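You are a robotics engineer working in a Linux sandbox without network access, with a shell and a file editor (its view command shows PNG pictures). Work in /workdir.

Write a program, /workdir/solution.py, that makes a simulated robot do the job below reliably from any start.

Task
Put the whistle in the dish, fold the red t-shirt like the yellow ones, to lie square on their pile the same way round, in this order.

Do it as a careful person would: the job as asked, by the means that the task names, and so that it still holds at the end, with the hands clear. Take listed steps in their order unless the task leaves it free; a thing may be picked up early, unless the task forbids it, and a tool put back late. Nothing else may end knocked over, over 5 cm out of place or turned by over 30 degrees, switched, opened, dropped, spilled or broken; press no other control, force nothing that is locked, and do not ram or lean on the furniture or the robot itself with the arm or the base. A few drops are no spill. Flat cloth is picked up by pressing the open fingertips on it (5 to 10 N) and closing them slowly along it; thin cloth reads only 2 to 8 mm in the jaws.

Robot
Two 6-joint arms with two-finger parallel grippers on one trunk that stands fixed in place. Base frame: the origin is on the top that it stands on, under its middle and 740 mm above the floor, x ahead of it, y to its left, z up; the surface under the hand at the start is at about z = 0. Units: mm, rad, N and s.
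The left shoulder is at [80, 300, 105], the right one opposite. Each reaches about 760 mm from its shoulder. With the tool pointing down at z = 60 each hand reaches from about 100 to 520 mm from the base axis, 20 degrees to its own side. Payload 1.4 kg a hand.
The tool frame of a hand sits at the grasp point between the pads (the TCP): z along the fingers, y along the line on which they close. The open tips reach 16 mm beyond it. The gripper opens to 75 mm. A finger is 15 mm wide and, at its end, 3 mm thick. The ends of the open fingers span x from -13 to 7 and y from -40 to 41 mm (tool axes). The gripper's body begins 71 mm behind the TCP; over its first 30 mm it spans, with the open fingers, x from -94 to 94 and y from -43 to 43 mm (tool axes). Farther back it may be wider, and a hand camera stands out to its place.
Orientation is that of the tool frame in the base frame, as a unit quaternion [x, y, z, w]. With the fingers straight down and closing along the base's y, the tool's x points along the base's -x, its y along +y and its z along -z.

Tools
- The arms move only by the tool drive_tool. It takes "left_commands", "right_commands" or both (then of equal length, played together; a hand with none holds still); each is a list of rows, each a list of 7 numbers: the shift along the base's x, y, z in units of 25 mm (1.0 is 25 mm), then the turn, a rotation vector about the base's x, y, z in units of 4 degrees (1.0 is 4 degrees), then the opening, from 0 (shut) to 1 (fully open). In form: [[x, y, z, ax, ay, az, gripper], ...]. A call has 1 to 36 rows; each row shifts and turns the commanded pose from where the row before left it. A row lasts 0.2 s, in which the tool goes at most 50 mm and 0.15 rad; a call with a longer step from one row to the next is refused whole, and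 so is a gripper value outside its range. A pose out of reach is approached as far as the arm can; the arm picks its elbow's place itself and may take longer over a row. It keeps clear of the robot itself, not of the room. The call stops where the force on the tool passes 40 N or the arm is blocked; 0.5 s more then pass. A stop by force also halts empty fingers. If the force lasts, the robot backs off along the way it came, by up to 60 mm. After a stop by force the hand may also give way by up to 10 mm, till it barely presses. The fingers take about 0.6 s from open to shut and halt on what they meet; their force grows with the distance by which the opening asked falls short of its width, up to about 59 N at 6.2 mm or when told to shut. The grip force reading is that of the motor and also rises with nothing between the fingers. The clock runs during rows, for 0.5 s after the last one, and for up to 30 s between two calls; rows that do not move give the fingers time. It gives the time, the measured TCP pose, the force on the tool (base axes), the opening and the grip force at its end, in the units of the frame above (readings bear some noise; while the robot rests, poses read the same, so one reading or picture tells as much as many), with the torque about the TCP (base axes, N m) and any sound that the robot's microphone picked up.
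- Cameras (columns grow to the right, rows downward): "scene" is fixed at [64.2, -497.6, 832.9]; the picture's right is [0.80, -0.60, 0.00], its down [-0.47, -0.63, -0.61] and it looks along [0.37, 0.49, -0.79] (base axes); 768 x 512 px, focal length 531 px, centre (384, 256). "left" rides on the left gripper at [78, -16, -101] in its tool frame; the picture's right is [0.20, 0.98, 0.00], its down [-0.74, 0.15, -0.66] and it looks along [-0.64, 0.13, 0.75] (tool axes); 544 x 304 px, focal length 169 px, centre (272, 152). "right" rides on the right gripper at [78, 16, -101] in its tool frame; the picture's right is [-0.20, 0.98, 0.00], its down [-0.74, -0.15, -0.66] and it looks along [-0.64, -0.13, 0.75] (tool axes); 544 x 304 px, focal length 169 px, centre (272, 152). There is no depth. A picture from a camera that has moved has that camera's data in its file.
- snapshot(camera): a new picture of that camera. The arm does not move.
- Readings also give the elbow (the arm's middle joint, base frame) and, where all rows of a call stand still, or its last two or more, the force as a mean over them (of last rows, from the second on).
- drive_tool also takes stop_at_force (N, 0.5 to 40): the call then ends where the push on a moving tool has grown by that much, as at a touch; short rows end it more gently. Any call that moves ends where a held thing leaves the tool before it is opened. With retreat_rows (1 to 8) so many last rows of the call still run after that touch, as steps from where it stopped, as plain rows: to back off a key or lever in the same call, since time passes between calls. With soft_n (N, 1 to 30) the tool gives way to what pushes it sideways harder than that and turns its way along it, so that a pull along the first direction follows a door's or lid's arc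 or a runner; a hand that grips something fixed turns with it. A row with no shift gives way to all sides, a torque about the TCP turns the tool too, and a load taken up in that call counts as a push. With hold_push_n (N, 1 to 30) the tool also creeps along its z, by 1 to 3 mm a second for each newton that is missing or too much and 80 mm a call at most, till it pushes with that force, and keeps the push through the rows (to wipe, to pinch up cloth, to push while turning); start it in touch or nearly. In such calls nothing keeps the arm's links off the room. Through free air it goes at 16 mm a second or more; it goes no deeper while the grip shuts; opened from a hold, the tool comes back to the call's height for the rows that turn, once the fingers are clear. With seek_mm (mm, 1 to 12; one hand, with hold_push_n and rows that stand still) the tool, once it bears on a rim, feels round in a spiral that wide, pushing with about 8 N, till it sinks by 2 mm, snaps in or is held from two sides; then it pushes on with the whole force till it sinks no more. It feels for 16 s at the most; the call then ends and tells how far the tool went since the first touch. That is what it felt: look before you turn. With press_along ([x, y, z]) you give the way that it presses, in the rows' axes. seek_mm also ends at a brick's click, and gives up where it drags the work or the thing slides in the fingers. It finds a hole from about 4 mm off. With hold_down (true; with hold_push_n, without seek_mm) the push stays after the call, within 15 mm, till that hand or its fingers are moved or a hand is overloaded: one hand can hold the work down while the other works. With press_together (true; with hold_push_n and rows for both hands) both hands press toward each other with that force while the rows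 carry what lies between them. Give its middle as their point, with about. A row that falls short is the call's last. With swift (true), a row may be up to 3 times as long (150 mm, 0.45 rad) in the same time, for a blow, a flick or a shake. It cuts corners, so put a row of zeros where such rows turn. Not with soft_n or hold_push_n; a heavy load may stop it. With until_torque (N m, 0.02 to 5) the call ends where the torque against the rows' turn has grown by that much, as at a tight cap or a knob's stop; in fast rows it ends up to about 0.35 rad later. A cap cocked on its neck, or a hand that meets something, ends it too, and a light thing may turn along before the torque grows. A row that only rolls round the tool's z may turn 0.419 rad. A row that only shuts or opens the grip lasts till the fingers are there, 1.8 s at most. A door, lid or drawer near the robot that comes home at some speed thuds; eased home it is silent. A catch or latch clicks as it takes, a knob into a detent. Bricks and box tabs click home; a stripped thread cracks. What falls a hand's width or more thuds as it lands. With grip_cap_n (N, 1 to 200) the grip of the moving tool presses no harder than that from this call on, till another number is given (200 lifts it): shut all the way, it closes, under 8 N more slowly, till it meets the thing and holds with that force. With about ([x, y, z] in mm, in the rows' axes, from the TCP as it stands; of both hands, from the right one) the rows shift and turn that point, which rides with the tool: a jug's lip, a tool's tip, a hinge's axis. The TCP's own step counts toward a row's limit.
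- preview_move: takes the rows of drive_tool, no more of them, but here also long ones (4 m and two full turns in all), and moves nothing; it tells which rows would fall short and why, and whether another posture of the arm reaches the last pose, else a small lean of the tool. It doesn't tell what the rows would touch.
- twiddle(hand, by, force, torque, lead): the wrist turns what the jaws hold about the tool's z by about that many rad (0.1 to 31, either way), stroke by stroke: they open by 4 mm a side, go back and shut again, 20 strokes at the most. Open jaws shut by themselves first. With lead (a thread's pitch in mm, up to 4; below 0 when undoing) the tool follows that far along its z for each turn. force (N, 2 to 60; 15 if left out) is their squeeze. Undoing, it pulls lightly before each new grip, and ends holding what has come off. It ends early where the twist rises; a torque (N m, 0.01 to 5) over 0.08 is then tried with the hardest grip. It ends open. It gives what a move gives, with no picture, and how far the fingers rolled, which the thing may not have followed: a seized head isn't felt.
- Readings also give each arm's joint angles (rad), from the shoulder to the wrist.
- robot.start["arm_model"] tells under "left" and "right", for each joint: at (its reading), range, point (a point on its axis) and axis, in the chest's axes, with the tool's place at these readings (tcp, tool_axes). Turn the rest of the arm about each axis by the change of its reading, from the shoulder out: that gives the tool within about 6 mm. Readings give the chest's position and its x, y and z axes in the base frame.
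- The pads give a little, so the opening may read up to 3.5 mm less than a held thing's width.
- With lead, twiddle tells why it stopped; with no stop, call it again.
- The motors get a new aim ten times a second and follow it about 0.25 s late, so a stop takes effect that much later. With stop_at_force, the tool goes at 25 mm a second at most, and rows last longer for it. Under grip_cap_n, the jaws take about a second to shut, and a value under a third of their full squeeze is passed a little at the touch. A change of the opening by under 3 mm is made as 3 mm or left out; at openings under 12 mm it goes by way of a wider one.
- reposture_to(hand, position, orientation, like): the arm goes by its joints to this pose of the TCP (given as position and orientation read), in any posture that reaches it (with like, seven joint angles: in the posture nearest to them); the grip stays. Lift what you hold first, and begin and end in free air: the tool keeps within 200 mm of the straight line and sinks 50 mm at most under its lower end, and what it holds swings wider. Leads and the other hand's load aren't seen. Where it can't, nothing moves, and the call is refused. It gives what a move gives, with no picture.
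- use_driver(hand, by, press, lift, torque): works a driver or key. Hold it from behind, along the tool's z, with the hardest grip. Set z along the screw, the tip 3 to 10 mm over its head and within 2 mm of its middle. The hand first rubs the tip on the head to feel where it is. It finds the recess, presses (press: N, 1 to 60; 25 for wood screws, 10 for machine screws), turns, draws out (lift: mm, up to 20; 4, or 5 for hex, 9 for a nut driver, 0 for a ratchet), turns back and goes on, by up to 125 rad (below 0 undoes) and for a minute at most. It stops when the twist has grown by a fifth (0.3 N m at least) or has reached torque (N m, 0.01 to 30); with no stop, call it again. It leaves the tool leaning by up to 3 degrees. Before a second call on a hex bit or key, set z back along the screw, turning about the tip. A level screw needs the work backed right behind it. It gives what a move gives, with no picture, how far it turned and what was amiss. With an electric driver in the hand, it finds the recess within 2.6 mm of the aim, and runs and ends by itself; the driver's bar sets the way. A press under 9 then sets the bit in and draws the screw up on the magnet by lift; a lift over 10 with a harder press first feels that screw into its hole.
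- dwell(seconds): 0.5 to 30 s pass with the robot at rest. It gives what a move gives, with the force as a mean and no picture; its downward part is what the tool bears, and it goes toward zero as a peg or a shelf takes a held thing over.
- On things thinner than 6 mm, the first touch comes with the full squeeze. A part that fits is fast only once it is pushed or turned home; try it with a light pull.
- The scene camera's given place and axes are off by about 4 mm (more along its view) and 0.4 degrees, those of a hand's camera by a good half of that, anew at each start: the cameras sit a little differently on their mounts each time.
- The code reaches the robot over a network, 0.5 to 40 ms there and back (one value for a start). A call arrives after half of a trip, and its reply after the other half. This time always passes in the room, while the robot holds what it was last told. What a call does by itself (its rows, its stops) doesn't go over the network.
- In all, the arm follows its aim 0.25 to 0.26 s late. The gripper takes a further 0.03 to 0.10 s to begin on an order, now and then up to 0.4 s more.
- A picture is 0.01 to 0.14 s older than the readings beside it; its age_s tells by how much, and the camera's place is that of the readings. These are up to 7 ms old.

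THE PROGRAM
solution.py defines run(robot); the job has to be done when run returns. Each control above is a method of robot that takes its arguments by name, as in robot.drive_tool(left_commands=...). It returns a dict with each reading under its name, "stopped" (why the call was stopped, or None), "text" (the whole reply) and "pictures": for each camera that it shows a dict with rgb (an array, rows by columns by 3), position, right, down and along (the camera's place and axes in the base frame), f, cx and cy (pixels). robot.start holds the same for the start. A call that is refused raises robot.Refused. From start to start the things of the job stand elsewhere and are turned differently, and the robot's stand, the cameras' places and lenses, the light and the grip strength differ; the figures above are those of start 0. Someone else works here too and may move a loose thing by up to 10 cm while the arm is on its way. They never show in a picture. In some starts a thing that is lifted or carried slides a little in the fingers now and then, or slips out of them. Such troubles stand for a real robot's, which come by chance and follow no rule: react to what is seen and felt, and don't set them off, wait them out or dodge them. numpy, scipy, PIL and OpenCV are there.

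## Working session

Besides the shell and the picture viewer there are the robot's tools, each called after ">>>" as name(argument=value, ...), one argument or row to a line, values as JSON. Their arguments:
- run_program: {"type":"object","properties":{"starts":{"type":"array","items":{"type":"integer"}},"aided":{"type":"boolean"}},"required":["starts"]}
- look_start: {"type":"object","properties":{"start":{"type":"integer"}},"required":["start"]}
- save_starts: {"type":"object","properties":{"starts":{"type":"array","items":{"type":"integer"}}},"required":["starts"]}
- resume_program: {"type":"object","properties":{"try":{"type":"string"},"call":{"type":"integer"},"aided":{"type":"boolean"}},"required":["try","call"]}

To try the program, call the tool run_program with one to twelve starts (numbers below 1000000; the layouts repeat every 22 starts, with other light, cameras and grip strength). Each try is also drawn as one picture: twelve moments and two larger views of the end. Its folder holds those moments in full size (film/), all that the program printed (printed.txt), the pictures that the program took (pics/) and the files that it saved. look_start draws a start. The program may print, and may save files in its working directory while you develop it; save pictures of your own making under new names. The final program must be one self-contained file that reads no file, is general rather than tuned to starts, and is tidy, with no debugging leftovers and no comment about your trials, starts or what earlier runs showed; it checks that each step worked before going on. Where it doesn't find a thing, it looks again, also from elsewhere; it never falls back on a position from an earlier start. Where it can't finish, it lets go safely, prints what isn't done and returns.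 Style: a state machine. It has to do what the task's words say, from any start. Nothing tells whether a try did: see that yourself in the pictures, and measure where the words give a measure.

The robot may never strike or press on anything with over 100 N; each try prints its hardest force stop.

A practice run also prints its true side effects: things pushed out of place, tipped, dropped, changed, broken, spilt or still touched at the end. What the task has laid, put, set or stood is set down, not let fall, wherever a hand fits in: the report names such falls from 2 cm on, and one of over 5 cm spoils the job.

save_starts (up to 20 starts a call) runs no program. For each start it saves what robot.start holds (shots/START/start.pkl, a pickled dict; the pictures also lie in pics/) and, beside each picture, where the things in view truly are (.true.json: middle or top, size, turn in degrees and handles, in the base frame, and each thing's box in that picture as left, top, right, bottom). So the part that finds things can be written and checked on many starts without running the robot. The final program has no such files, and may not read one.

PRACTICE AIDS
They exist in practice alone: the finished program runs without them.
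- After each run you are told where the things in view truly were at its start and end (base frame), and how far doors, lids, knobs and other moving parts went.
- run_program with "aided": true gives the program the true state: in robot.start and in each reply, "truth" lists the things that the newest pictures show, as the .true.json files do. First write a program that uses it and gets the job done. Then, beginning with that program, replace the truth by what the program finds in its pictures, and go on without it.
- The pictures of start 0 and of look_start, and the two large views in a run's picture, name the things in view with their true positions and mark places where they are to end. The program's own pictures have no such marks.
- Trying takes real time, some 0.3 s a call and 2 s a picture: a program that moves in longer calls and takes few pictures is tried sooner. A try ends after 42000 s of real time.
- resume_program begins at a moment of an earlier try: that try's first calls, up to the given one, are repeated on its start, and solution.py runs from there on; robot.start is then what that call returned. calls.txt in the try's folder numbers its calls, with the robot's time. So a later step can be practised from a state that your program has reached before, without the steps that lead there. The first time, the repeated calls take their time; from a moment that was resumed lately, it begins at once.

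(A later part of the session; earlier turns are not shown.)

```bash
cd /workdir && ls && wc -l src/* && cat src/base.py src/plan.py src/motion.py
```

```text
dev
pics
runs
shots
solution.py
src
start0
  141 src/base.py
  637 src/job.py
  169 src/motion.py
  217 src/plan.py
  220 src/shirt.py
   61 src/things.py
  226 src/vision.py
 1671 total
import contextlib
import time
from collections import namedtuple

import cv2
import numpy as np
from scipy import ndimage, optimize
from scipy.spatial.transform import Rotation

HANDS = ("left", "right")
X, Y, UP = np.eye(3)
OPEN_MM, TIP_MM = 75.0, 16.0


def vec(*values):
    return np.array(values, float)


def at_height(point, z):
    return vec(point[0], point[1], z)


def norm(v):
    return np.linalg.norm(v, axis=-1)


def unit(v):
    return np.asarray(v, float) / max(norm(v), 1e-9)


def heading(angle):
    return np.stack([np.cos(angle), np.sin(angle), np.zeros_like(angle, float)], axis=-1)


def bearing(v):
    return np.arctan2(v[..., 1], v[..., 0])


def wrap(angle, period=2 * np.pi):
    return (angle + period / 2) % period - period / 2


def other(hand):
    return "left" if hand == "right" else "right"


def turn(rotvec):
    return Rotation.from_rotvec(rotvec).as_matrix()


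def turn_between(r0, r1):
    return Rotation.from_matrix(r1 @ r0.T).as_rotvec()


def tool_frame(azimuth, lean=0.0):
    """Fingers down, leaning toward the azimuth and closing across it."""
    angles = np.stack(np.broadcast_arrays(azimuth, np.pi - lean), axis=-1)
    return Rotation.from_euler("ZY", angles).as_matrix()


def gap(centres, radii, other_centres, other_radii):
    """Least distance between two sets of balls; leading axes are kept."""
    distances = norm(centres[..., :, None, :] - other_centres[..., None, :, :])
    return (distances - radii[:, None] - other_radii).min(axis=(-1, -2))


class Kinematics:
    """One arm: yaw, three parallel pitch joints, wrist swing and tool roll. Takes stacks of poses."""

    UPPER, FORE, WRIST, BEND = 264.0, 252.2, 74.0, 0.2402
    SHOULDER = (20.0, 105.0)
    TOOL = vec(44.0, 0.0, 166.3)
    # Balls that stand for the arm: on its base (height), on its links (link, along it, outward) and on the hand (tool frame).
    BASE_BALLS = {30: 45, 65: 45}
    LINK_BALLS = {(0, 0, 0): 50, (0, 53, 0): 45, (0, 106, 0): 42, (0, 158, 0): 42, (0, 211, 0): 44, (0, 264, 0): 52,
                  (1, 35, 45): 54, (1, 88, 41): 39, (1, 140, 26): 37, (1, 200, 12): 45, (1, 253, 0): 46,
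                  (2, 52, 63): 34, (2, 80, 69): 33, (2, 71, 0): 40}
    HAND_BALLS = {(-44, 0, -128): 33, (-54, 5, -92): 38, (-76, 22, -70): 23, (-76, -22, -70): 23, (-18, 22, -70): 23,
                  (-18, -22, -70): 23, (84, 18, -107): 20, (45, 11, -115): 14, (12, 6, -122): 14,
                  (-25, 0, -38): 28, (-3, 0, 0): 15}
    RADII = vec(*BASE_BALLS.values(), *LINK_BALLS.values(), *HAND_BALLS.values())

    def __init__(self, hand, model):
        self.sign = -1.0 if hand == "left" else 1.0
        self.base = at_height(model["point"][0], 0.0)
        limits = np.delete(np.array(model["range"]), 2, axis=0)
        limits[0] = np.sort(self.sign * limits[0])
        limits[2, 0] = self.BEND + 0.4
        limits[4] -= np.pi / 2
        self.low, self.high = limits.T

    def from_readings(self, angles):
        q = np.delete(np.array(angles, float), 2)
        q[4] -= np.pi / 2
        q[[0, 4, 5]] *= self.sign
        return q

    def links(self, q):
        """Shoulder, elbow, wrist, swing joint and TCP, and the tool's axes."""
        yaw, lift, elbow, wrist, swing, roll = np.moveaxis(q, -1, 0)
        out = heading(yaw)
        points = [self.base + self.SHOULDER[0] * out + self.SHOULDER[1] * UP]
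        pitches = (lift, lift + elbow - self.BEND, lift + elbow + wrist)
        for length, pitch in zip((self.UPPER, self.FORE, self.WRIST), pitches):
            points.append(points[-1] + length * (np.sin(pitch)[..., None] * out + np.cos(pitch)[..., None] * UP))
        axes = (turn(yaw[..., None] * UP)
                @ Rotation.from_euler("YXZ", np.stack([pitches[2], swing, roll], axis=-1)).as_matrix())
        return points + [points[-1] + axes @ self.TOOL], axes

    def forward(self, q):
        points, axes = self.links(q)
        return points[-1], axes

    def inverse(self, position, axes):
        """Joint angles for a pose, and their least margin to the limits (< 0: out of reach)."""
        swing = position - axes @ self.TOOL - self.base
        yaw = bearing(swing)
        out = np.einsum("...i,...ij->...j", heading(yaw), axes)
        side = np.einsum("...i,...ij->...j", heading(yaw + np.pi / 2), axes)
        pitch = wrap(np.arctan2(out[..., 2], axes[..., 2, 2]) - 0.75 * np.pi) + 0.75 * np.pi
        r = norm(swing[..., :2]) - self.SHOULDER[0] - self.WRIST * np.sin(pitch)
        z = swing[..., 2] - self.SHOULDER[1] - self.WRIST * np.cos(pitch)
        cosine = (r * r + z * z - self.UPPER ** 2 - self.FORE ** 2) / (2 * self.UPPER * self.FORE)
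        elbow = np.arccos(np.clip(cosine, -1, 1))
        lift = np.arctan2(r, z) - np.arctan2(self.FORE * np.sin(elbow), self.UPPER + self.FORE * np.cos(elbow))
        q = np.stack([yaw, lift, elbow + self.BEND, pitch - lift - elbow - self.BEND,
                      -np.arcsin(np.clip(side[..., 2], -1, 1)), np.arctan2(side[..., 0], side[..., 1])], axis=-1)
        margin = np.minimum(q - self.low, self.high - q).min(axis=-1) - np.maximum(cosine - 1, 0)
        return q, np.minimum(margin, norm(swing[..., :2]) / 300)

    def azimuth(self, position):
        return bearing(position - self.base)

    def balls(self, q):
        """Centres of balls of RADII that stand for the arm, from its base to the fingertips."""
        points, axes = self.links(q)
        ways = [(b - a) / norm(b - a)[..., None] for a, b in zip(points, points[1:4])]
        backs = [np.cross(way, heading(q[..., 0] + np.pi / 2)) for way in ways]
        return np.stack([0 * points[0] + self.base + z * UP for z in self.BASE_BALLS]
                        + [points[k] + along * ways[k] + out * backs[k] for k, along, out in self.LINK_BALLS]
                        + [points[-1] + axes @ vec(x, self.sign * y, z) for x, y, z in self.HAND_BALLS], axis=-2)


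class Stuck(Exception):
    """A step could not be planned or did not work."""


class Pose(namedtuple("Pose", "position axes grip")):
    @classmethod
    def from_tip(cls, tip, axes, grip):
        return cls(tip - TIP_MM * axes[..., 2], axes, grip)

    @property
    def tip(self):
        return self.position + TIP_MM * self.axes[..., 2]


Shortlist = namedtuple("Shortlist", "index costs joints balls")
Grasp = namedtuple("Grasp", "pose follow azimuth bearing")


def flip_roll(run_bearing, direction):
    """How far a hand has to roll to follow an edge that it has taken when that is turned over in this direction."""
    return 2 * wrap(bearing(direction) - run_bearing)


class Block(namedtuple("Block", "centre yaw half top")):
    """An upright box on the table; half holds half of its length, which runs along yaw, and of its width."""

    def local(self, points):
        return (points - self.centre) @ turn(self.yaw * UP)

    def holds(self, points, margin=0.0):
        return (np.abs(self.local(points)[..., :2]) < self.half + margin).all(axis=-1)

    def corners(self):
        return self.centre + np.array([(1, 1, 0), (-1, 1, 0), (-1, -1, 0), (1, -1, 0)]) * vec(*self.half, 0) @ turn(-self.yaw * UP)


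class Spot(namedtuple("Spot", "point bearing play run tilts lean", defaults=(0 * X,))):
    """Where to take cloth. One fingertip runs along the table to the point, in the direction of the
    bearing (give or take play), while the other one stands on the cloth. The tool takes one of the tilts,
    the first if it can, so that the running finger stays down however thick the cloth is. Across the run,
    the fingers should point along lean, by as many radians as it is long."""

    @classmethod
    def pinch(cls, point, bearing=0.0, play=np.pi):
        return cls(point, bearing, play, 17.0, (0.0,))

    @classmethod
    def edge(cls, point, bearing, play=0.5, tilt=0.0):
        return cls(point, bearing, play, 39.0, (tilt, tilt / 2, 0.0) if tilt else (0.0,))


class Planner:
    """Picks tool orientations that are in reach and keep the arms clear of the room and of each other."""

    RADII = Kinematics.RADII
    TILTS = np.concatenate([np.zeros((1, 3))] + [
        np.radians(size) * heading(np.linspace(0, 2 * np.pi, min(3 + size // 2, 24), endpoint=False))
        for size in range(7, 100, 7)])
    TURNS = (turn(TILTS)[:, None] @ turn(np.outer((0, -0.4, 0.4), UP))).reshape(-1, 3, 3)
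    TURN_COSTS = (norm(TILTS)[:, None] ** 2 + vec(0, 0.12, 0.12)).ravel()
    LEAST_RADIUS = ((120, 200, 280, 480), (92, 117, 141, 200))
    TRUNK = [Block(vec(0, 0, 0), 0.0, vec(25, 25), 900.0), Block(vec(0, 0, 0), 0.0, vec(45, 45), 130.0)]

    def __init__(self, model):
        self.kin = {h: Kinematics(h, model[h]) for h in HANDS}
        self.body = self.TRUNK + [Block(kin.base, 0.0, vec(38, 102), 68.0) for kin in self.kin.values()]
        self.blocks = []
        self.errors = dict.fromkeys(HANDS, 0)

    def balls(self, hand, joints):
        return self.kin[hand].balls(joints) + self.errors[hand]

    def clearance(self, balls):
        """Least distance of an arm, fingers aside, from the table, the blocks and its own base."""
        centres, radii = balls[..., 6:-2, :], self.RADII[6:-2]
        distances = [centres[..., 2]]
        for block in self.body + self.blocks:
            distances.append(norm(np.maximum(np.abs(block.local(centres)) - vec(*block.half, block.top), 0)))
        return np.minimum((np.min(distances, axis=0) - radii).min(axis=-1),
                          gap(balls[..., 13:, :], self.RADII[13:], balls[..., :6, :], self.RADII[:6]))

    def crowding(self, balls, other_balls):
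        """A cost for the two arms coming close."""
        distance = gap(balls[..., 2:, :], self.RADII[2:], other_balls[..., 2:, :], self.RADII[2:])
        return np.maximum(50 - distance, 0) / 16

    def risk(self, rows):
        """The worst cost for closeness along rows of poses of both hands; over 3 means a touch."""
        balls = [self.balls(h, kin.inverse(*(np.array([row[h][k] for row in rows]) for k in (0, 1)))[0])
                 for h, kin in self.kin.items()]
        return max(self.crowding(*balls).max(), *((12 - self.clearance(b).min()) / 8 for b in balls), 0)

    def shortlist(self, hand, positions, axes, costs, count=180):
        """The cheapest of the candidate poses that suit one arm alone."""
        kin = self.kin[hand]
        joints, margin = kin.inverse(positions, axes)
        index = np.flatnonzero(margin > 0.05)
        if len(index) == 0:
            raise Stuck("a place is out of reach")
        index = index[np.argsort(costs[index])][:3 * count]
        balls = self.balls(hand, joints[index])
        costs = costs[index] + np.maximum(18 - self.clearance(balls), 0) / 10
        order = np.argsort(costs)[:count]
        return Shortlist(index[order], costs[order], joints[index[order]], balls[order])

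    def pair(self, lists):
        """The cheapest entry of each hand's shortlist such that the arms stay apart, and the cost."""
        if len(lists) == 1:
            return {h: found.index[0] for h, found in lists.items()}, min(f.costs[0] for f in lists.values())
        left, right = lists["left"], lists["right"]
        best = (np.inf, 0, 0)
        for i, cost in enumerate(left.costs):
            if cost + right.costs[0] >= best[0]:
                break
            costs = cost + right.costs + self.crowding(right.balls, left.balls[i])
            best = min(best, (costs.min(), i, costs.argmin()))
        return {"left": left.index[best[1]], "right": right.index[best[2]]}, best[0]

    def grasps(self, spots, goals, swing=0.0, over=None):
        """How each hand takes its spot, and the cost. On the hands' way to their goals the cloth is to
        swing round the vertical by so much and, if over gives a direction, to be turned over."""
        lists, found = {}, {}
        for hand, spot in spots.items():
            kin = self.kin[hand]
            tilt, lean, off, flip = (a.ravel() for a in np.meshgrid(
                spot.tilts, np.radians(np.arange(-32, 49, 8)), np.linspace(-1, 1, 7) * min(spot.play, 1.35),
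                (-np.pi / 2, np.pi / 2)))
            own = kin.azimuth(spot.point)
            ahead, azimuth = heading(spot.bearing + off), own + wrap(spot.bearing + off + flip - own)
            last = azimuth + swing + (0 if over is None else flip_roll(spot.bearing + off, over))
            axes = turn(np.cross(ahead, UP) * tilt[:, None]) @ tool_frame(azimuth, lean)
            grip = max(0.45, (spot.run + 2) / OPEN_MM)
            to_lead = axes[:, :, 1] * np.sign(flip)[:, None] * (grip * OPEN_MM / 2 + 1)
            positions = spot.point + 4 * UP - spot.run * ahead - TIP_MM * axes[:, :, 2] - to_lead
            joints, margin = kin.inverse(positions, axes)
            costs = (1.8 * (spot.tilts[0] - tilt) + 2 * (lean - heading(azimuth) @ spot.lean) ** 2
                     + 0.2 * np.abs(off) / spot.play + 0.05 * (azimuth - own) ** 2
                     + np.clip(np.abs(last - kin.azimuth(goals[hand])) - 1.7, 0, 1.5)
                     + 2.0 * (over is not None) * (np.abs(azimuth - own) > 2.05)
                     + np.maximum(12 - self.clearance(self.balls(hand, joints)), 0) / 10
                     + 9.0 * (margin < 0.05) + (kin.inverse(positions + 45 * UP, axes)[1] < 0.03))
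            follow = (spot.run * ahead + to_lead) * vec(1, 1, 0)
            lists[hand] = self.shortlist(hand, positions + follow, axes, costs)
            found[hand] = (positions, axes, grip, follow, azimuth, spot.bearing + off)
        picks, cost = self.pair(lists)
        result = {}
        for hand, k in picks.items():
            positions, axes, grip, *rest = found[hand]
            result[hand] = Grasp(Pose(positions[k], axes[k], grip), *(values[k] for values in rest))
        return result, cost

    def corrected(self, hand, grasp, shift, twist):
        """A grasp shifted, and turned by as much of a rotation vector as the arm can reach."""
        position = grasp.pose.position + shift
        for share in (1, 0.7, 0.4, 0):
            axes = turn(share * twist) @ grasp.pose.axes
            if all(self.kin[hand].inverse(position + step, axes)[1] > 0 for step in (20 * UP, grasp.follow)):
                break
        return grasp._replace(pose=Pose(position, axes, grasp.pose.grip))

    def astride(self, hand, point, yaw, now, like=None):
        """Tool axes that close across the yaw at a point, the same way round as now if that will do:
        as upright as can be, or leaning like the given ones."""
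        flip, lean, tilt = (a.ravel() for a in np.meshgrid((0, np.pi), np.radians(np.arange(-40, 41, 4)),
                                                           np.radians(np.arange(-28, 29, 4))))
        axes = turn(heading(yaw) * tilt[:, None]) @ tool_frame(yaw + flip, lean)
        costs = norm((axes[:, 2] - (-UP if like is None else like[2])) * vec(1, 3, 0))
        costs += 2.0 * (self.kin[hand].inverse(point + 40 * UP, axes)[1] < 0.05) + 0.15 * (axes[:, :, 1] @ now[:, 1] < 0)
        return axes[self.shortlist(hand, point, axes, costs).index[0]]

    def within_reach(self, hand, tip, room=0):
        """A place for the fingertips, shifted along x as far as the arm needs."""
        x, y, z = tip - self.kin[hand].base
        near, far = (np.interp(z, *self.LEAST_RADIUS) + room) ** 2 - y * y, 710 ** 2 - y * y - (z - 105) ** 2
        return tip + X * (np.clip(x, np.sqrt(max(near, 0)), np.sqrt(max(far, 100 ** 2))) - x)

    def easy(self, hand, position, azimuth, tip=0):
        """Fingers down and tipped by a rotation vector, leaning outward the more the higher they are."""
        own = self.kin[hand].azimuth(position)
        lean = np.interp(position[2], (140, 470), (0, 1.25)) * heading(own - np.pi / 2)
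        room = norm((position - self.kin[hand].base)[:2]) - np.interp(position[2], *self.LEAST_RADIUS)
        roll = np.interp(room, (0, 30), (0.95, 1.9))
        return turn(lean + tip) @ tool_frame(own + np.clip(azimuth - own, -roll, roll))

    def track(self, start, stops, hinges=None):
        """Poses with the fingertips at the stops and near their axes, with small steps of the joints between.
        For each stop, hinges may give a direction in the tool and the one in the room that it should keep to."""
        def turned(pose, turns):
            return Pose.from_tip(pose.tip, turns @ pose.axes, pose.grip)

        def costs(hand, k):
            if hinges is None:
                return self.TURN_COSTS
            own, wanted = hinges[k][hand]
            return 0.4 * self.TURN_COSTS + 4 * norm(self.TURNS @ stops[k][hand].axes @ own - wanted) ** 2

        chosen, tracks = {}, {}
        lists = {h: [self.shortlist(h, *turned(stop[h], self.TURNS)[:2], costs(h, k)) for k, stop in enumerate(stops)]
                 for h in start}
        for hand in list(start) * len(start):
            joints, totals, links = self.kin[hand].inverse(*start[hand][:2])[0][None], np.zeros(1), []
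            balls, others = [self.balls(hand, joints)] + [found.balls for found in lists[hand]], tracks.get(other(hand))
            for k, found in enumerate(lists[hand]):
                strides = ((found.joints[:, None] - joints) ** 2).sum(axis=-1)
                steps = totals + 1.5 * strides + 4 * np.minimum(strides, 1) ** 2
                links.append(steps.argmin(axis=1))
                totals, joints = steps.min(axis=1) + found.costs, found.joints
                if others:
                    totals += np.maximum(self.crowding(found.balls, others[k + 1]),
                                         self.crowding((found.balls + balls[k][links[k]]) / 2, (others[k + 1] + others[k]) / 2))
            picks = [totals.argmin()]
            for link in links[::-1]:
                picks.insert(0, link[picks[0]])
            chosen[hand], tracks[hand] = picks[1:], [b[pick] for b, pick in zip(balls, picks)]
        return [{h: turned(stop[h], self.TURNS[lists[h][k].index[chosen[h][k]]]) for h in start} for k, stop in enumerate(stops)]


# Joint angles from which the hand cameras overlook the table: the first pair suits the shirt, the second the pile and the dish.
LOOKOUTS = ({"left": vec(0.19, 0.05, 0.91, 1.38, 0.93, -1.7), "right": vec(-1.25, -0.16, 1.25, 1.38, -0.39, 1.66)},
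            {"left": vec(0.45, 0.08, 1.05, 1.32, 0.63, -1.65), "right": vec(-0.13, -0.16, 1.49, 1.32, -0.68, 1.43)},
            {"left": vec(-0.3, -0.2, 1.1, 1.38, 0.5, -1.5), "right": vec(-1.6, -0.3, 1.3, 1.38, -0.2, 1.6)},
            {"left": vec(-0.04, -0.18, 1.1, 1.33, -0.15, 1.65), "right": vec(-0.26, -0.23, 1.18, 1.31, 0.09, 1.72)})
LEFT_CAMERA = vec(78, -16, -101)


class Arms:
    """Plays paths of tool poses on both arms and keeps the newest readings."""

    LINE, QUICK = (48.0, 0.14), (100.0, 0.3)

    def __init__(self, robot):
        self.robot = robot
        self.readings = robot.start
        self.plan = Planner(robot.start["arm_model"])
        self.kin = self.plan.kin
        self.grip = {h: min(self.width(h) / OPEN_MM, 1.0) for h in HANDS}
        self.aim = {h: self.pose(h) for h in HANDS}

    def read(self, hand, name):
        return np.array(self.readings[f"{hand}_{name}"], float)

    def width(self, hand):
        return float(self.read(hand, "gripper_width"))

    def pose(self, hand):
        axes = Rotation.from_quat(self.read(hand, "orientation")).as_matrix()
        return Pose(self.read(hand, "position"), axes, self.grip[hand])

    def joints(self, hand):
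        return self.kin[hand].from_readings(self.read(hand, "joint angles"))

    def path(self, goals, start=None, pace=LINE, by_joints=False):
        """Rows of poses that take the hands to their goals together."""
        start = start or self.aim

        def poses(hand, count):
            a, b, kin = start[hand], goals[hand], self.kin[hand]
            shares = np.arange(count + 1) / count
            if by_joints:
                qa, qb = kin.inverse(*a[:2])[0], kin.inverse(*b[:2])[0]
                return [Pose(*kin.forward(qa + (qb - qa) * s), b.grip) for s in shares]
            swing = turn_between(a.axes, b.axes)
            return [Pose(a.position + (b.position - a.position) * s, turn(swing * s) @ a.axes, b.grip)
                    for s in shares]

        count = 1
        while True:
            tracks = {h: poses(h, count) for h in goals}
            excess = max(max(norm(b.position - a.position) / pace[0],
                             norm(turn_between(a.axes, b.axes)) / pace[1])
                         for track in tracks.values() for a, b in zip(track, track[1:]))
            if excess <= 1:
                return [{h: tracks[h][k] for h in goals} for k in range(1, count + 1)]
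            count = max(count + 1, int(count * excess))

    def through(self, stops, start=None, **how):
        """One path through several sets of goals."""
        rows = []
        for goals in stops:
            rows += self.path(goals, rows[-1] if rows else start, **how)
        return rows

    def commands(self, rows, start):
        result = {}
        for hand in rows[0]:
            track = [start[hand]] + [row[hand] for row in rows]
            result[f"{hand}_commands"] = [
                [*map(float, (b.position - a.position) / 25),
                 *map(float, np.degrees(turn_between(a.axes, b.axes)) / 4), float(b.grip)]
                for a, b in zip(track, track[1:])]
        return result

    def settle(self, hands, sunk=0.0):
        """Take the measured poses as the ones aimed at, or as lying so far over them."""
        self.aim.update(self.shifted(hands, -sunk * UP))

    def play(self, rows, slack=45.0, **options):
        for first in range(0, len(rows), 36):
            part = rows[first:first + 36]
            commands = self.commands(part, self.aim)
            steps = np.abs(np.concatenate(list(commands.values())))
            long = norm(steps[:, :3]).max() > 1.98 or norm(steps[:, 3:6]).max() > 2.1
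            self.readings = self.robot.drive_tool(**commands, **options, **({"swift": True} if long else {}))
            self.aim.update(part[-1])
            self.grip.update({h: p.grip for h, p in part[-1].items()})
            short = any(norm(self.pose(h).position - p.position) > slack for h, p in part[-1].items())
            if self.readings["stopped"] or short:
                self.settle(part[-1])
                raise Stuck(self.readings["stopped"] or "a hand fell short of its goal")

    def move(self, *stops, **how):
        self.play(self.through(stops, **how))

    def arrive(self, goals):
        """Make up for what the soft joints have left the hands short of their goals."""
        for _ in range(2):
            misses = {h: goal.tip - self.pose(h).tip for h, goal in goals.items()}
            if max(map(norm, misses.values())) > 4:
                self.play(self.path({h: self.aim[h]._replace(position=self.aim[h].position + np.clip(0.9 * miss, -14, 14))
                                     for h, miss in misses.items()}, pace=(8, 0.14)), slack=80)

    def shifted(self, hands, shift, grip=None):
        poses = {h: self.pose(h) for h in hands}
        return {h: Pose(p.position + shift, p.axes, p.grip if grip is None else grip) for h, p in poses.items()}

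    def parked(self, hand):
        return Pose(*self.kin[hand].forward(LOOKOUTS[0][hand]), self.grip[hand])

    def travel(self, *stops):
        """Through free air by the joints: both arms together or, where that is safer, one after the other."""
        alone = {h: [{h: stop[h]} for stop in stops] for h in stops[0]}
        routes, costed = [[stops]], []
        for h in alone if len(alone) == 2 else ():
            routes += [[alone[h], alone[other(h)]], [[{h: self.parked(h)}], alone[other(h)], alone[h]]]
        for route in routes:
            legs, rows = [], [self.aim]
            for leg in route:
                legs.append(self.through(leg, rows[-1], pace=self.QUICK, by_joints=True))
                rows += [{**rows[-1], **row} for row in legs[-1]]
            costed.append((self.plan.risk(rows) + 0.4 * len(route), legs))
        for leg in min(costed, key=lambda entry: entry[0])[1]:
            self.play(leg)
        self.settle(alone)

    def hover(self, poses, height, descent=90):
        """Bring the hands to so far over these poses, from above."""
        self.travel(*self.plan.track(poses, [{h: p._replace(position=p.position + z * UP) for h, p in poses.items()}
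                                             for z in sorted({height, height + descent})])[::-1])

    def take(self, grasps):
        """Set the fingertips down and close them along the table."""
        down, press = {h: g.pose for h, g in grasps.items()}, dict(hold_push_n=6, press_along=[0, 0, -1], grip_cap_n=200)
        rows = self.path({h: p._replace(position=p.position + 22 * UP) for h, p in down.items()}, pace=(18, 0.14))
        self.play(rows + self.path(down, rows[-1], pace=(8.1, 0.14)), slack=50)
        rows = [{h: Pose(down[h].position + shut * (g.follow + g.pose.axes[:, 0]), down[h].axes, g.pose.grip * (1 - shut))
                 for h, g in grasps.items()} for shut in [0] * 7 + [0.25, 0.5, 0.75, 1, 1]]
        try:
            self.play(rows, slack=70, **press)
        except Stuck:
            if "left the tool" not in str(self.readings["stopped"]):
                raise
            self.play([self.shifted(grasps, 0, 0.0)] * 4, **press)
        self.settle(grasps, 12.0)
        self.check_hold(grasps)

    def check_hold(self, hands):
        if min(self.width(h) for h in hands) < 0.75:
            raise Stuck("a hand is empty")

    def release(self, hands, grip=0.3, brushes=()):
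        """Open a little, draw the fingers out along their length or brush the cloth's edge flat with them, and rise."""
        start = {h: self.aim[h]._replace(grip=grip) for h in hands}
        rows = [{h: p._replace(position=p.position - 0.6 * k * p.axes[:, 2]) for h, p in start.items()} for k in (1, 2, 3, 4)]
        away = {h: (27 + grip * OPEN_MM / 2) * brushes[h] + max(2.2 * self.width(h), 9) * UP if h in brushes
                else -30 * p.axes[:, 2] for h, p in start.items()}
        stops = self.plan.track(start, [{h: p._replace(position=p.position + away[h] + up * UP + self.outward(h, p) * share)
                                         for h, p in start.items()} for up, share in ((0, 0.4), (55, 1))])
        self.play(rows + self.through(stops, rows[-1], pace=(30, 0.2), by_joints=True), slack=80)
        self.settle(hands)

    def outward(self, hand, pose):
        """The shift that takes a hand out of the cramped ring round its arm's base."""
        reach = (pose.position - self.kin[hand].base) * vec(1, 1, 0)
        return unit(reach) * max(160 - norm(reach), 0)
```

```bash
cd /workdir && sed -n 1,330p src/job.py
```

```text
MOST_SECONDS, MOST_STATES, MOST_FAILURES = 39000, 400, 10
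FIRST_DEMAND = 0.82  # the flaw that passes at the first attempt; each further one may be a little worse, up to 1
FOLD_U = 84.0  # from the shirt's middle to a side fold
ROOMY_Y = -77.0  # where an edge has to lie for both hands to find room on it, one behind the other
MISSES = Grid((-40, -40), (41, 41), 2.5).points.reshape(-1, 3)

# A way to hang the shirt from two spots and lay it out again. length: between the hands, at most;
# drop: how far it hangs down; flap: what the left hand turns over at the end.
Lay = namedtuple("Lay", "name spots length drop flap", defaults=(0,))


def pair(left, right):
    return {"left": left, "right": right}


def mirrored(point, origin, normal):
    return point - 2 * normal * ((point - origin) @ normal)


class Job:
    """The state machine. Each state is a method that returns the name of the next one."""

    def __init__(self, robot):
        self.robot = robot
        self.arms = Arms(robot)
        self.plan = self.arms.plan
        self.eyes = Eyes(self.arms)
        self.pile = self.dish = self.whistle = self.held = self.cloth = self.fit = self.choice = None
        self.front = 0.0
        self.history = []
        self.began, self.states, self.failures = time.time(), 0, 0
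        self.whistle_done = self.shirt_done = False

    def run(self):
        state = "survey"
        while state != "done" and self.spent() < 1 and self.failures <= MOST_FAILURES:
            self.states += 1
            log("STATE", state)
            try:
                state = getattr(self, state)()
            except (Stuck, self.robot.Refused) as trouble:
                log("TROUBLE", trouble, where())
                self.failures += 1
                state = self.recover()
        self.let_go()
        with contextlib.suppress(Stuck, self.robot.Refused):
            self.arms.travel({h: self.arms.parked(h) for h in HANDS})
        if not self.whistle_done:
            print("Not done: the whistle is not in the dish.")
        if not self.shirt_done:
            print("Not done: the red t-shirt does not lie neatly folded on the pile.")

    def spent(self):
        """The share of its time and steps that the job has used."""
        return max((time.time() - self.began) / MOST_SECONDS, self.states / MOST_STATES)

    def recover(self):
        if self.held and self.arms.width("left") > 10 and self.failures < 6:
            return "place_whistle"
        self.let_go()
        return "inspect" if self.whistle_done else "find_whistle" if self.pile else "survey"

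    # ---- Looking

    def look(self, lookout=0):
        self.arms.travel({h: Pose(*self.arms.kin[h].forward(q), 0.0 if h == "left" and self.held else 0.3)
                          for h, q in LOOKOUTS[lookout].items()})
        pictures = []
        for camera in ("scene",) + HANDS:
            pictures.append(self.eyes.picture(camera))
            self.eyes.learn(pictures[-1])
        return pictures

    def look_at_pile(self):
        """Pictures from straight over two opposite corners of the pile, where its height does not shift its edges."""
        arms, pictures = self.arms, []
        for lookout, corner in zip(LOOKOUTS[1:3], self.pile.corners()[::2]):
            axes = arms.kin["left"].forward(lookout["left"])[1]
            goal = pair(Pose(at_height(corner, 460) - axes @ LEFT_CAMERA, axes, 0.3), arms.parked("right"))
            arms.travel(*self.plan.track(goal, [goal]))
            pictures.append(self.eyes.picture("left"))
        return pictures

    def table(self):
        return TABLE.points[..., 0] < self.front - 12

    def free_table(self):
        """The table beside the pile, as far as the left hand reaches."""
        return self.table() & ~self.pile.holds(TABLE.points, 16) & (norm(TABLE.points - self.plan.kin["left"].base) < 700)

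    def around(self, thing):
        return self.free_table() & (norm(TABLE.points - thing.centre) < 190)

    def search(self, find, area, pictures):
        """Find a thing, with more pictures from other places where need be."""
        thing = find(pictures, area) or find(pictures[1:], area)
        for lookout in (3, 2, 0):
            if thing is None:
                more = self.look(lookout)
                pictures = pictures + more
                thing = find(pictures, area) or find(more, area) or find(more[1:], area)
        if thing is None:
            raise Stuck("a thing is not in sight")
        return thing

    def keep_off(self):
        self.plan.blocks = [self.pile._replace(half=self.pile.half + 12, top=PILE_TOP + 5), self.dish]

    def left_limit(self):
        """How far to the left the shirt may be spread."""
        return min(self.pile.corners()[:, 1].min() - 45, self.dish.corners()[:, 1].min() - 25, 60)

    def survey(self):
        self.eyes.learn(self.eyes.picture("scene"))
        pictures = self.look(0) + self.look(1)
        self.front = front_edge(pictures)
        self.pile = self.search(find_pile, self.table(), pictures)
        log("pile", self.pile, "front", self.front, variant(self))
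        return "find_whistle"

    # ---- Moving

    def reading(self, hand, point):
        """What the hand's position reads when it truly is at this point."""
        return point - self.eyes.error(hand, point)

    def stop(self, points, azimuths, leans=None, room=0):
        """Poses with the shut fingertips at these points."""
        tips = {h: self.plan.within_reach(h, self.reading(h, p), room) for h, p in points.items()}
        return {h: Pose.from_tip(p, self.plan.easy(h, p, azimuths[h], (leans or {}).get(h, 0)), 0.0) for h, p in tips.items()}

    def rehearse(self, poses):
        """Hover over poses that the hands are to reach later, to see how far off their readings are there."""
        self.arms.hover({h: p._replace(grip=0.3) for h, p in poses.items()}, 45)
        for hand in poses:
            picture = self.eyes.picture(hand)
            log("  rehearse", hand, picture.trust, self.eyes.error(hand, self.arms.pose(hand).position))

    def lower(self, hands):
        """Bring what these hands hold down to the table, clear of the pile and the dish."""
        start = {h: self.arms.aim[h] for h in hands}
        points = {h: at_height(self.whistle.centre, 6) if self.held else at_height(p.tip, 25) for h, p in start.items()}
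        if not self.held:
            shift = Y * max(max(p[1] for p in points.values()) - self.left_limit() + 60, 0)
            points = {h: p - shift for h, p in points.items()}
        azimuths = {h: self.arms.joints(h)[0] - self.arms.joints(h)[5] for h in hands}
        above = {h: at_height(p, max(start[h].tip[2] * 0.8, 100)) for h, p in points.items()}
        self.arms.move(*self.plan.track(start, [self.stop(above, azimuths), self.stop(points, azimuths)]), by_joints=True)

    def height(self, hand):
        """How far the fingertips are over the table or the pile."""
        tip = self.arms.aim[hand].tip
        return tip[2] - (PILE_TOP if self.pile and self.pile.holds(tip, 20) else 0)

    def let_go(self):
        """Lower what the hands may hold, open them and lift them clear."""
        arms = self.arms
        for hands in (HANDS, ["right"], ["left"]):
            arms.settle(hands)
            holding = [h for h in hands if arms.grip[h] == 0 and arms.width(h) > 1 and self.height(h) > 75]
            with contextlib.suppress(Stuck, self.robot.Refused):
                if holding:
                    self.lower(holding)
            busy = [h for h in hands if arms.grip[h] == 0 or self.height(h) < 65]
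            with contextlib.suppress(Stuck, self.robot.Refused):
                if busy:
                    arms.release(busy, 0.45)
        self.held = None

    # ---- The whistle

    def astride(self, point, thing):
        return self.plan.astride("left", point, thing.yaw, self.arms.pose("left").axes, self.held and self.held.axes)

    def close_look(self, find, thing, grip, distance):
        """Hover by a thing with the left hand until its camera shows the thing where it was expected."""
        for _ in range(4):
            point = self.reading("left", thing.centre) + 24 * UP
            axes = self.astride(point, thing)
            self.arms.hover({"left": Pose(point - axes @ vec(18, 0, distance), axes, grip)}, 0, 50)
            area, pictures = self.around(thing), [self.eyes.picture("left")]
            found = find(pictures, area) or find(pictures + [self.eyes.picture("scene")], area)
            log("close", thing, found)
            if found and norm(found.centre - thing.centre) < 25 and abs(wrap(found.yaw - thing.yaw, np.pi)) < 0.35:
                return found
            before, thing = thing, found or self.search(find, self.free_table(), self.look(1))
            if not found and norm(thing.centre - before.centre) < 12:
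                return thing
        raise Stuck("a thing does not stay put")

    def touch_down(self, thing, z, grip):
        """Lower the left hand over a thing to this height, and on until it touches."""
        arms = self.arms
        point = thing.centre - self.eyes.error("left", arms.pose("left").position) + z * UP
        pose = Pose(point, self.astride(point, thing), grip)
        arms.hover({"left": pose}, 42, 50)
        arms.move({"left": pose._replace(position=point + 24 * UP)}, pace=(10, 0.14))
        arms.arrive({"left": arms.aim["left"]})
        arms.move({"left": arms.aim["left"]._replace(position=arms.aim["left"].position - 19 * UP)}, pace=(10, 0.14))
        arms.play([{"left": arms.aim["left"]}] * 7, hold_push_n=3, press_along=[0, 0, -1])
        arms.settle(["left"], 6.0)

    def find_whistle(self):
        pictures = self.look(1)
        self.dish = self.search(find_dish, self.free_table(), pictures)
        self.whistle = self.search(find_whistle, self.free_table(), pictures)
        self.keep_off()
        log("whistle", self.whistle, "dish", self.dish)
        self.whistle_done = self.dish.holds(self.whistle.centre, -14)
        if not self.whistle_done:
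            return "pick_whistle"
        self.failures = 0
        return "done" if self.shirt_done else "inspect"

    def pick_whistle(self):
        arms = self.arms
        self.whistle = self.close_look(find_whistle, self.whistle, 0.78, 95)
        self.touch_down(self.whistle, 16, 0.78)
        arms.move(arms.shifted(["left"], 3 * UP))
        arms.play([{"left": arms.aim["left"]._replace(grip=0.0)}], grip_cap_n=20)
        if not 10 < arms.width("left") < 30:
            arms.release(["left"], 0.65)
            raise Stuck("the whistle is not in the jaws")
        self.held = arms.pose("left")
        arms.move(arms.shifted(["left"], 35 * UP), pace=(20, 0.14))
        return "place_whistle"

    def place_whistle(self):
        self.dish = self.close_look(find_dish, self.dish, 0.0, 150)
        self.arms.check_hold(["left"])
        self.touch_down(self.dish, self.held.position[2] + 4, 0.0)
        self.held = None
        self.arms.release(["left"], 0.42)
        return "find_whistle"

    # ---- Spreading the shirt

    def inspect(self):
        """Look at the shirt and choose the next step."""
        last = self.history[-1] if self.history and self.failures < 3 else None
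        pictures = self.look(0)
        self.cloth = Cloth(View(pictures, 6))
        for lookout in (1, 2):
            if self.cloth.hidden > (0.02 if last in ("first side", "second side", "half") else 0.08):
                pictures += self.look(lookout)
                self.cloth = Cloth(View(pictures, 6))
        stacked = self.pile.holds(self.cloth.centre, 40)
        if not stacked:
            self.pile = find_pile(pictures, self.table()) or self.pile
        self.dish = find_dish(pictures, self.around(self.dish)) or self.dish
        self.keep_off()
        self.fit = max((Fit(self.cloth, shape) for shape in SHAPES), key=lambda fit: fit.score)
        dump(self, pictures)
        if last == "half" and stacked:
            self.did("stack")
            return "check_pile"
        if last in ("second side", "half") and self.squared(214, 22, 205):
            return "stack"
        if last in ("first side", "second side") and self.squared(425, 30, 203):
            return "fold_in_half"
        if last == "first side" and self.half_folded():
            return "fold_second_side"
        for self.choice in self.lays(last):
            if self.can_lay(self.choice):
                return "lay"
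        return "drag_out"

    def did(self, name):
        self.history.append(name)
        self.failures = 0
        return "inspect"

    def spot(self, edge, inward=None, depth=27, **how):
        inward = self.cloth.inward(edge) if inward is None else inward
        return Spot.edge(edge + (depth + 4 * (self.failures % 3)) * inward, bearing(inward), **how)

    def corner(self, place, outward):
        """The spot for the cloth's corner near a place of the fitted shape."""
        return self.spot(self.cloth.extreme(self.fit.rotation @ unit((*outward, 0)), self.fit.place(vec(*place, 0))))

    def edge(self, place):
        return self.spot(self.cloth.nearest_edge(self.fit.place(vec(*place, 0))))

    def hem_corner(self):
        """The spot for the far hem corner, taken from the side."""
        return self.spot(self.cloth.nearest_edge(self.fit.place(vec(150, -24, 0))), -self.fit.rotation[:, 0], 24,
                         play=0.3, tilt=0.08)

    def lays(self, last):
        """Ways to go on from how the shirt lies, the best first."""
        fit, cloth = self.fit, self.cloth
        shape = fit.shape if fit.score > (0.25 if last == "sleeves" else 0.42) and last else None
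        twice = self.history[-2:] == [last] * 2
        if shape is SIDEWAYS and cloth.face_up and fit.score > 0.8 - 0.03 * self.history[-10:].count("diagonal"):
            hem, shoulder = self.hem_corner(), Spot.pinch(fit.place(vec(FOLD_U, -378, 0)), bearing(fit.rotation[:, 0]), 0.3)
            yield Lay("first side", pair(hem, shoulder), (hem.point - shoulder.point) @ fit.rotation[:, 1] + 2, 340, 132)
        if shape is SIDEWAYS and ("diagonal" in self.history[-2:] if cloth.face_up else fit.score > 0.77 or not twice):
            for place in ((82, -412), (110, -397)):
                yield Lay("side", pair(self.corner((150, 0), (1, 1)), self.edge(place)), 385, 350)
        if shape is SIDEWAYS:
            yield Lay("diagonal", pair(self.corner((-125, 0), (-1, 1)), self.corner((248, -310), (1, -0.2))), 480, 295)
        if shape is HEM_LEFT:
            for place in ((268, -295), (255, -325), (240, -355)):
                yield Lay("side", pair(self.corner((0, 0), (-0.3, 1)), self.edge(place)), 390, 345)
        if shape is BY_SLEEVES:
            yield Lay("diagonal", pair(self.corner((335, 150), (1, 1)), self.corner((0, -238), (-0.2, -1))), 480, 295)
        if last == "ends" or (shape is HEM_RIGHT and last != "sleeves"):
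            tips = cloth.extreme(unit((-0.4, 1, 0))), cloth.extreme(unit((1, -0.3 if shape is HEM_RIGHT else 0.25, 0)))
            if norm(tips[0] - tips[1]) > 300:
                yield Lay("sleeves", pair(*map(self.spot, tips)), 480, 355)
        if last == "drag":
            tips = cloth.ends()
            if norm(tips[0] - tips[1]) > (410 if twice else 450):
                yield Lay("ends", pair(*map(self.spot, tips)), 480, 330)

    def lay_ends(self, lay, length):
        """Where the hands come down."""
        y = min(self.left_limit() - 30, ROOMY_Y - 10 if lay.flap else np.inf)
        x = 60 + np.sqrt(max(120 ** 2 - (y - length + 300) ** 2, (88 if lay.flap else 68) ** 2))
        return pair(vec(x - 0.25 * lay.flap, y, 14 + 0.3 * lay.flap), vec(x, y - length, 14))

    def lay_tops(self, lay, ends, x):
        """Where the hands hold the shirt so that it hangs free and straight."""
        return {h: vec(x, p[1], lay.drop + 52 + 0.44 * lay.flap * (h == "left")) for h, p in ends.items()}

    def plan_grasps(self, spots, *later):
        self.plan.errors.update({h: self.eyes.error(h, s.point) for h, s in spots.items()})
        return self.plan.grasps({h: s._replace(point=self.reading(h, s.point)) for h, s in spots.items()}, *later)
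```

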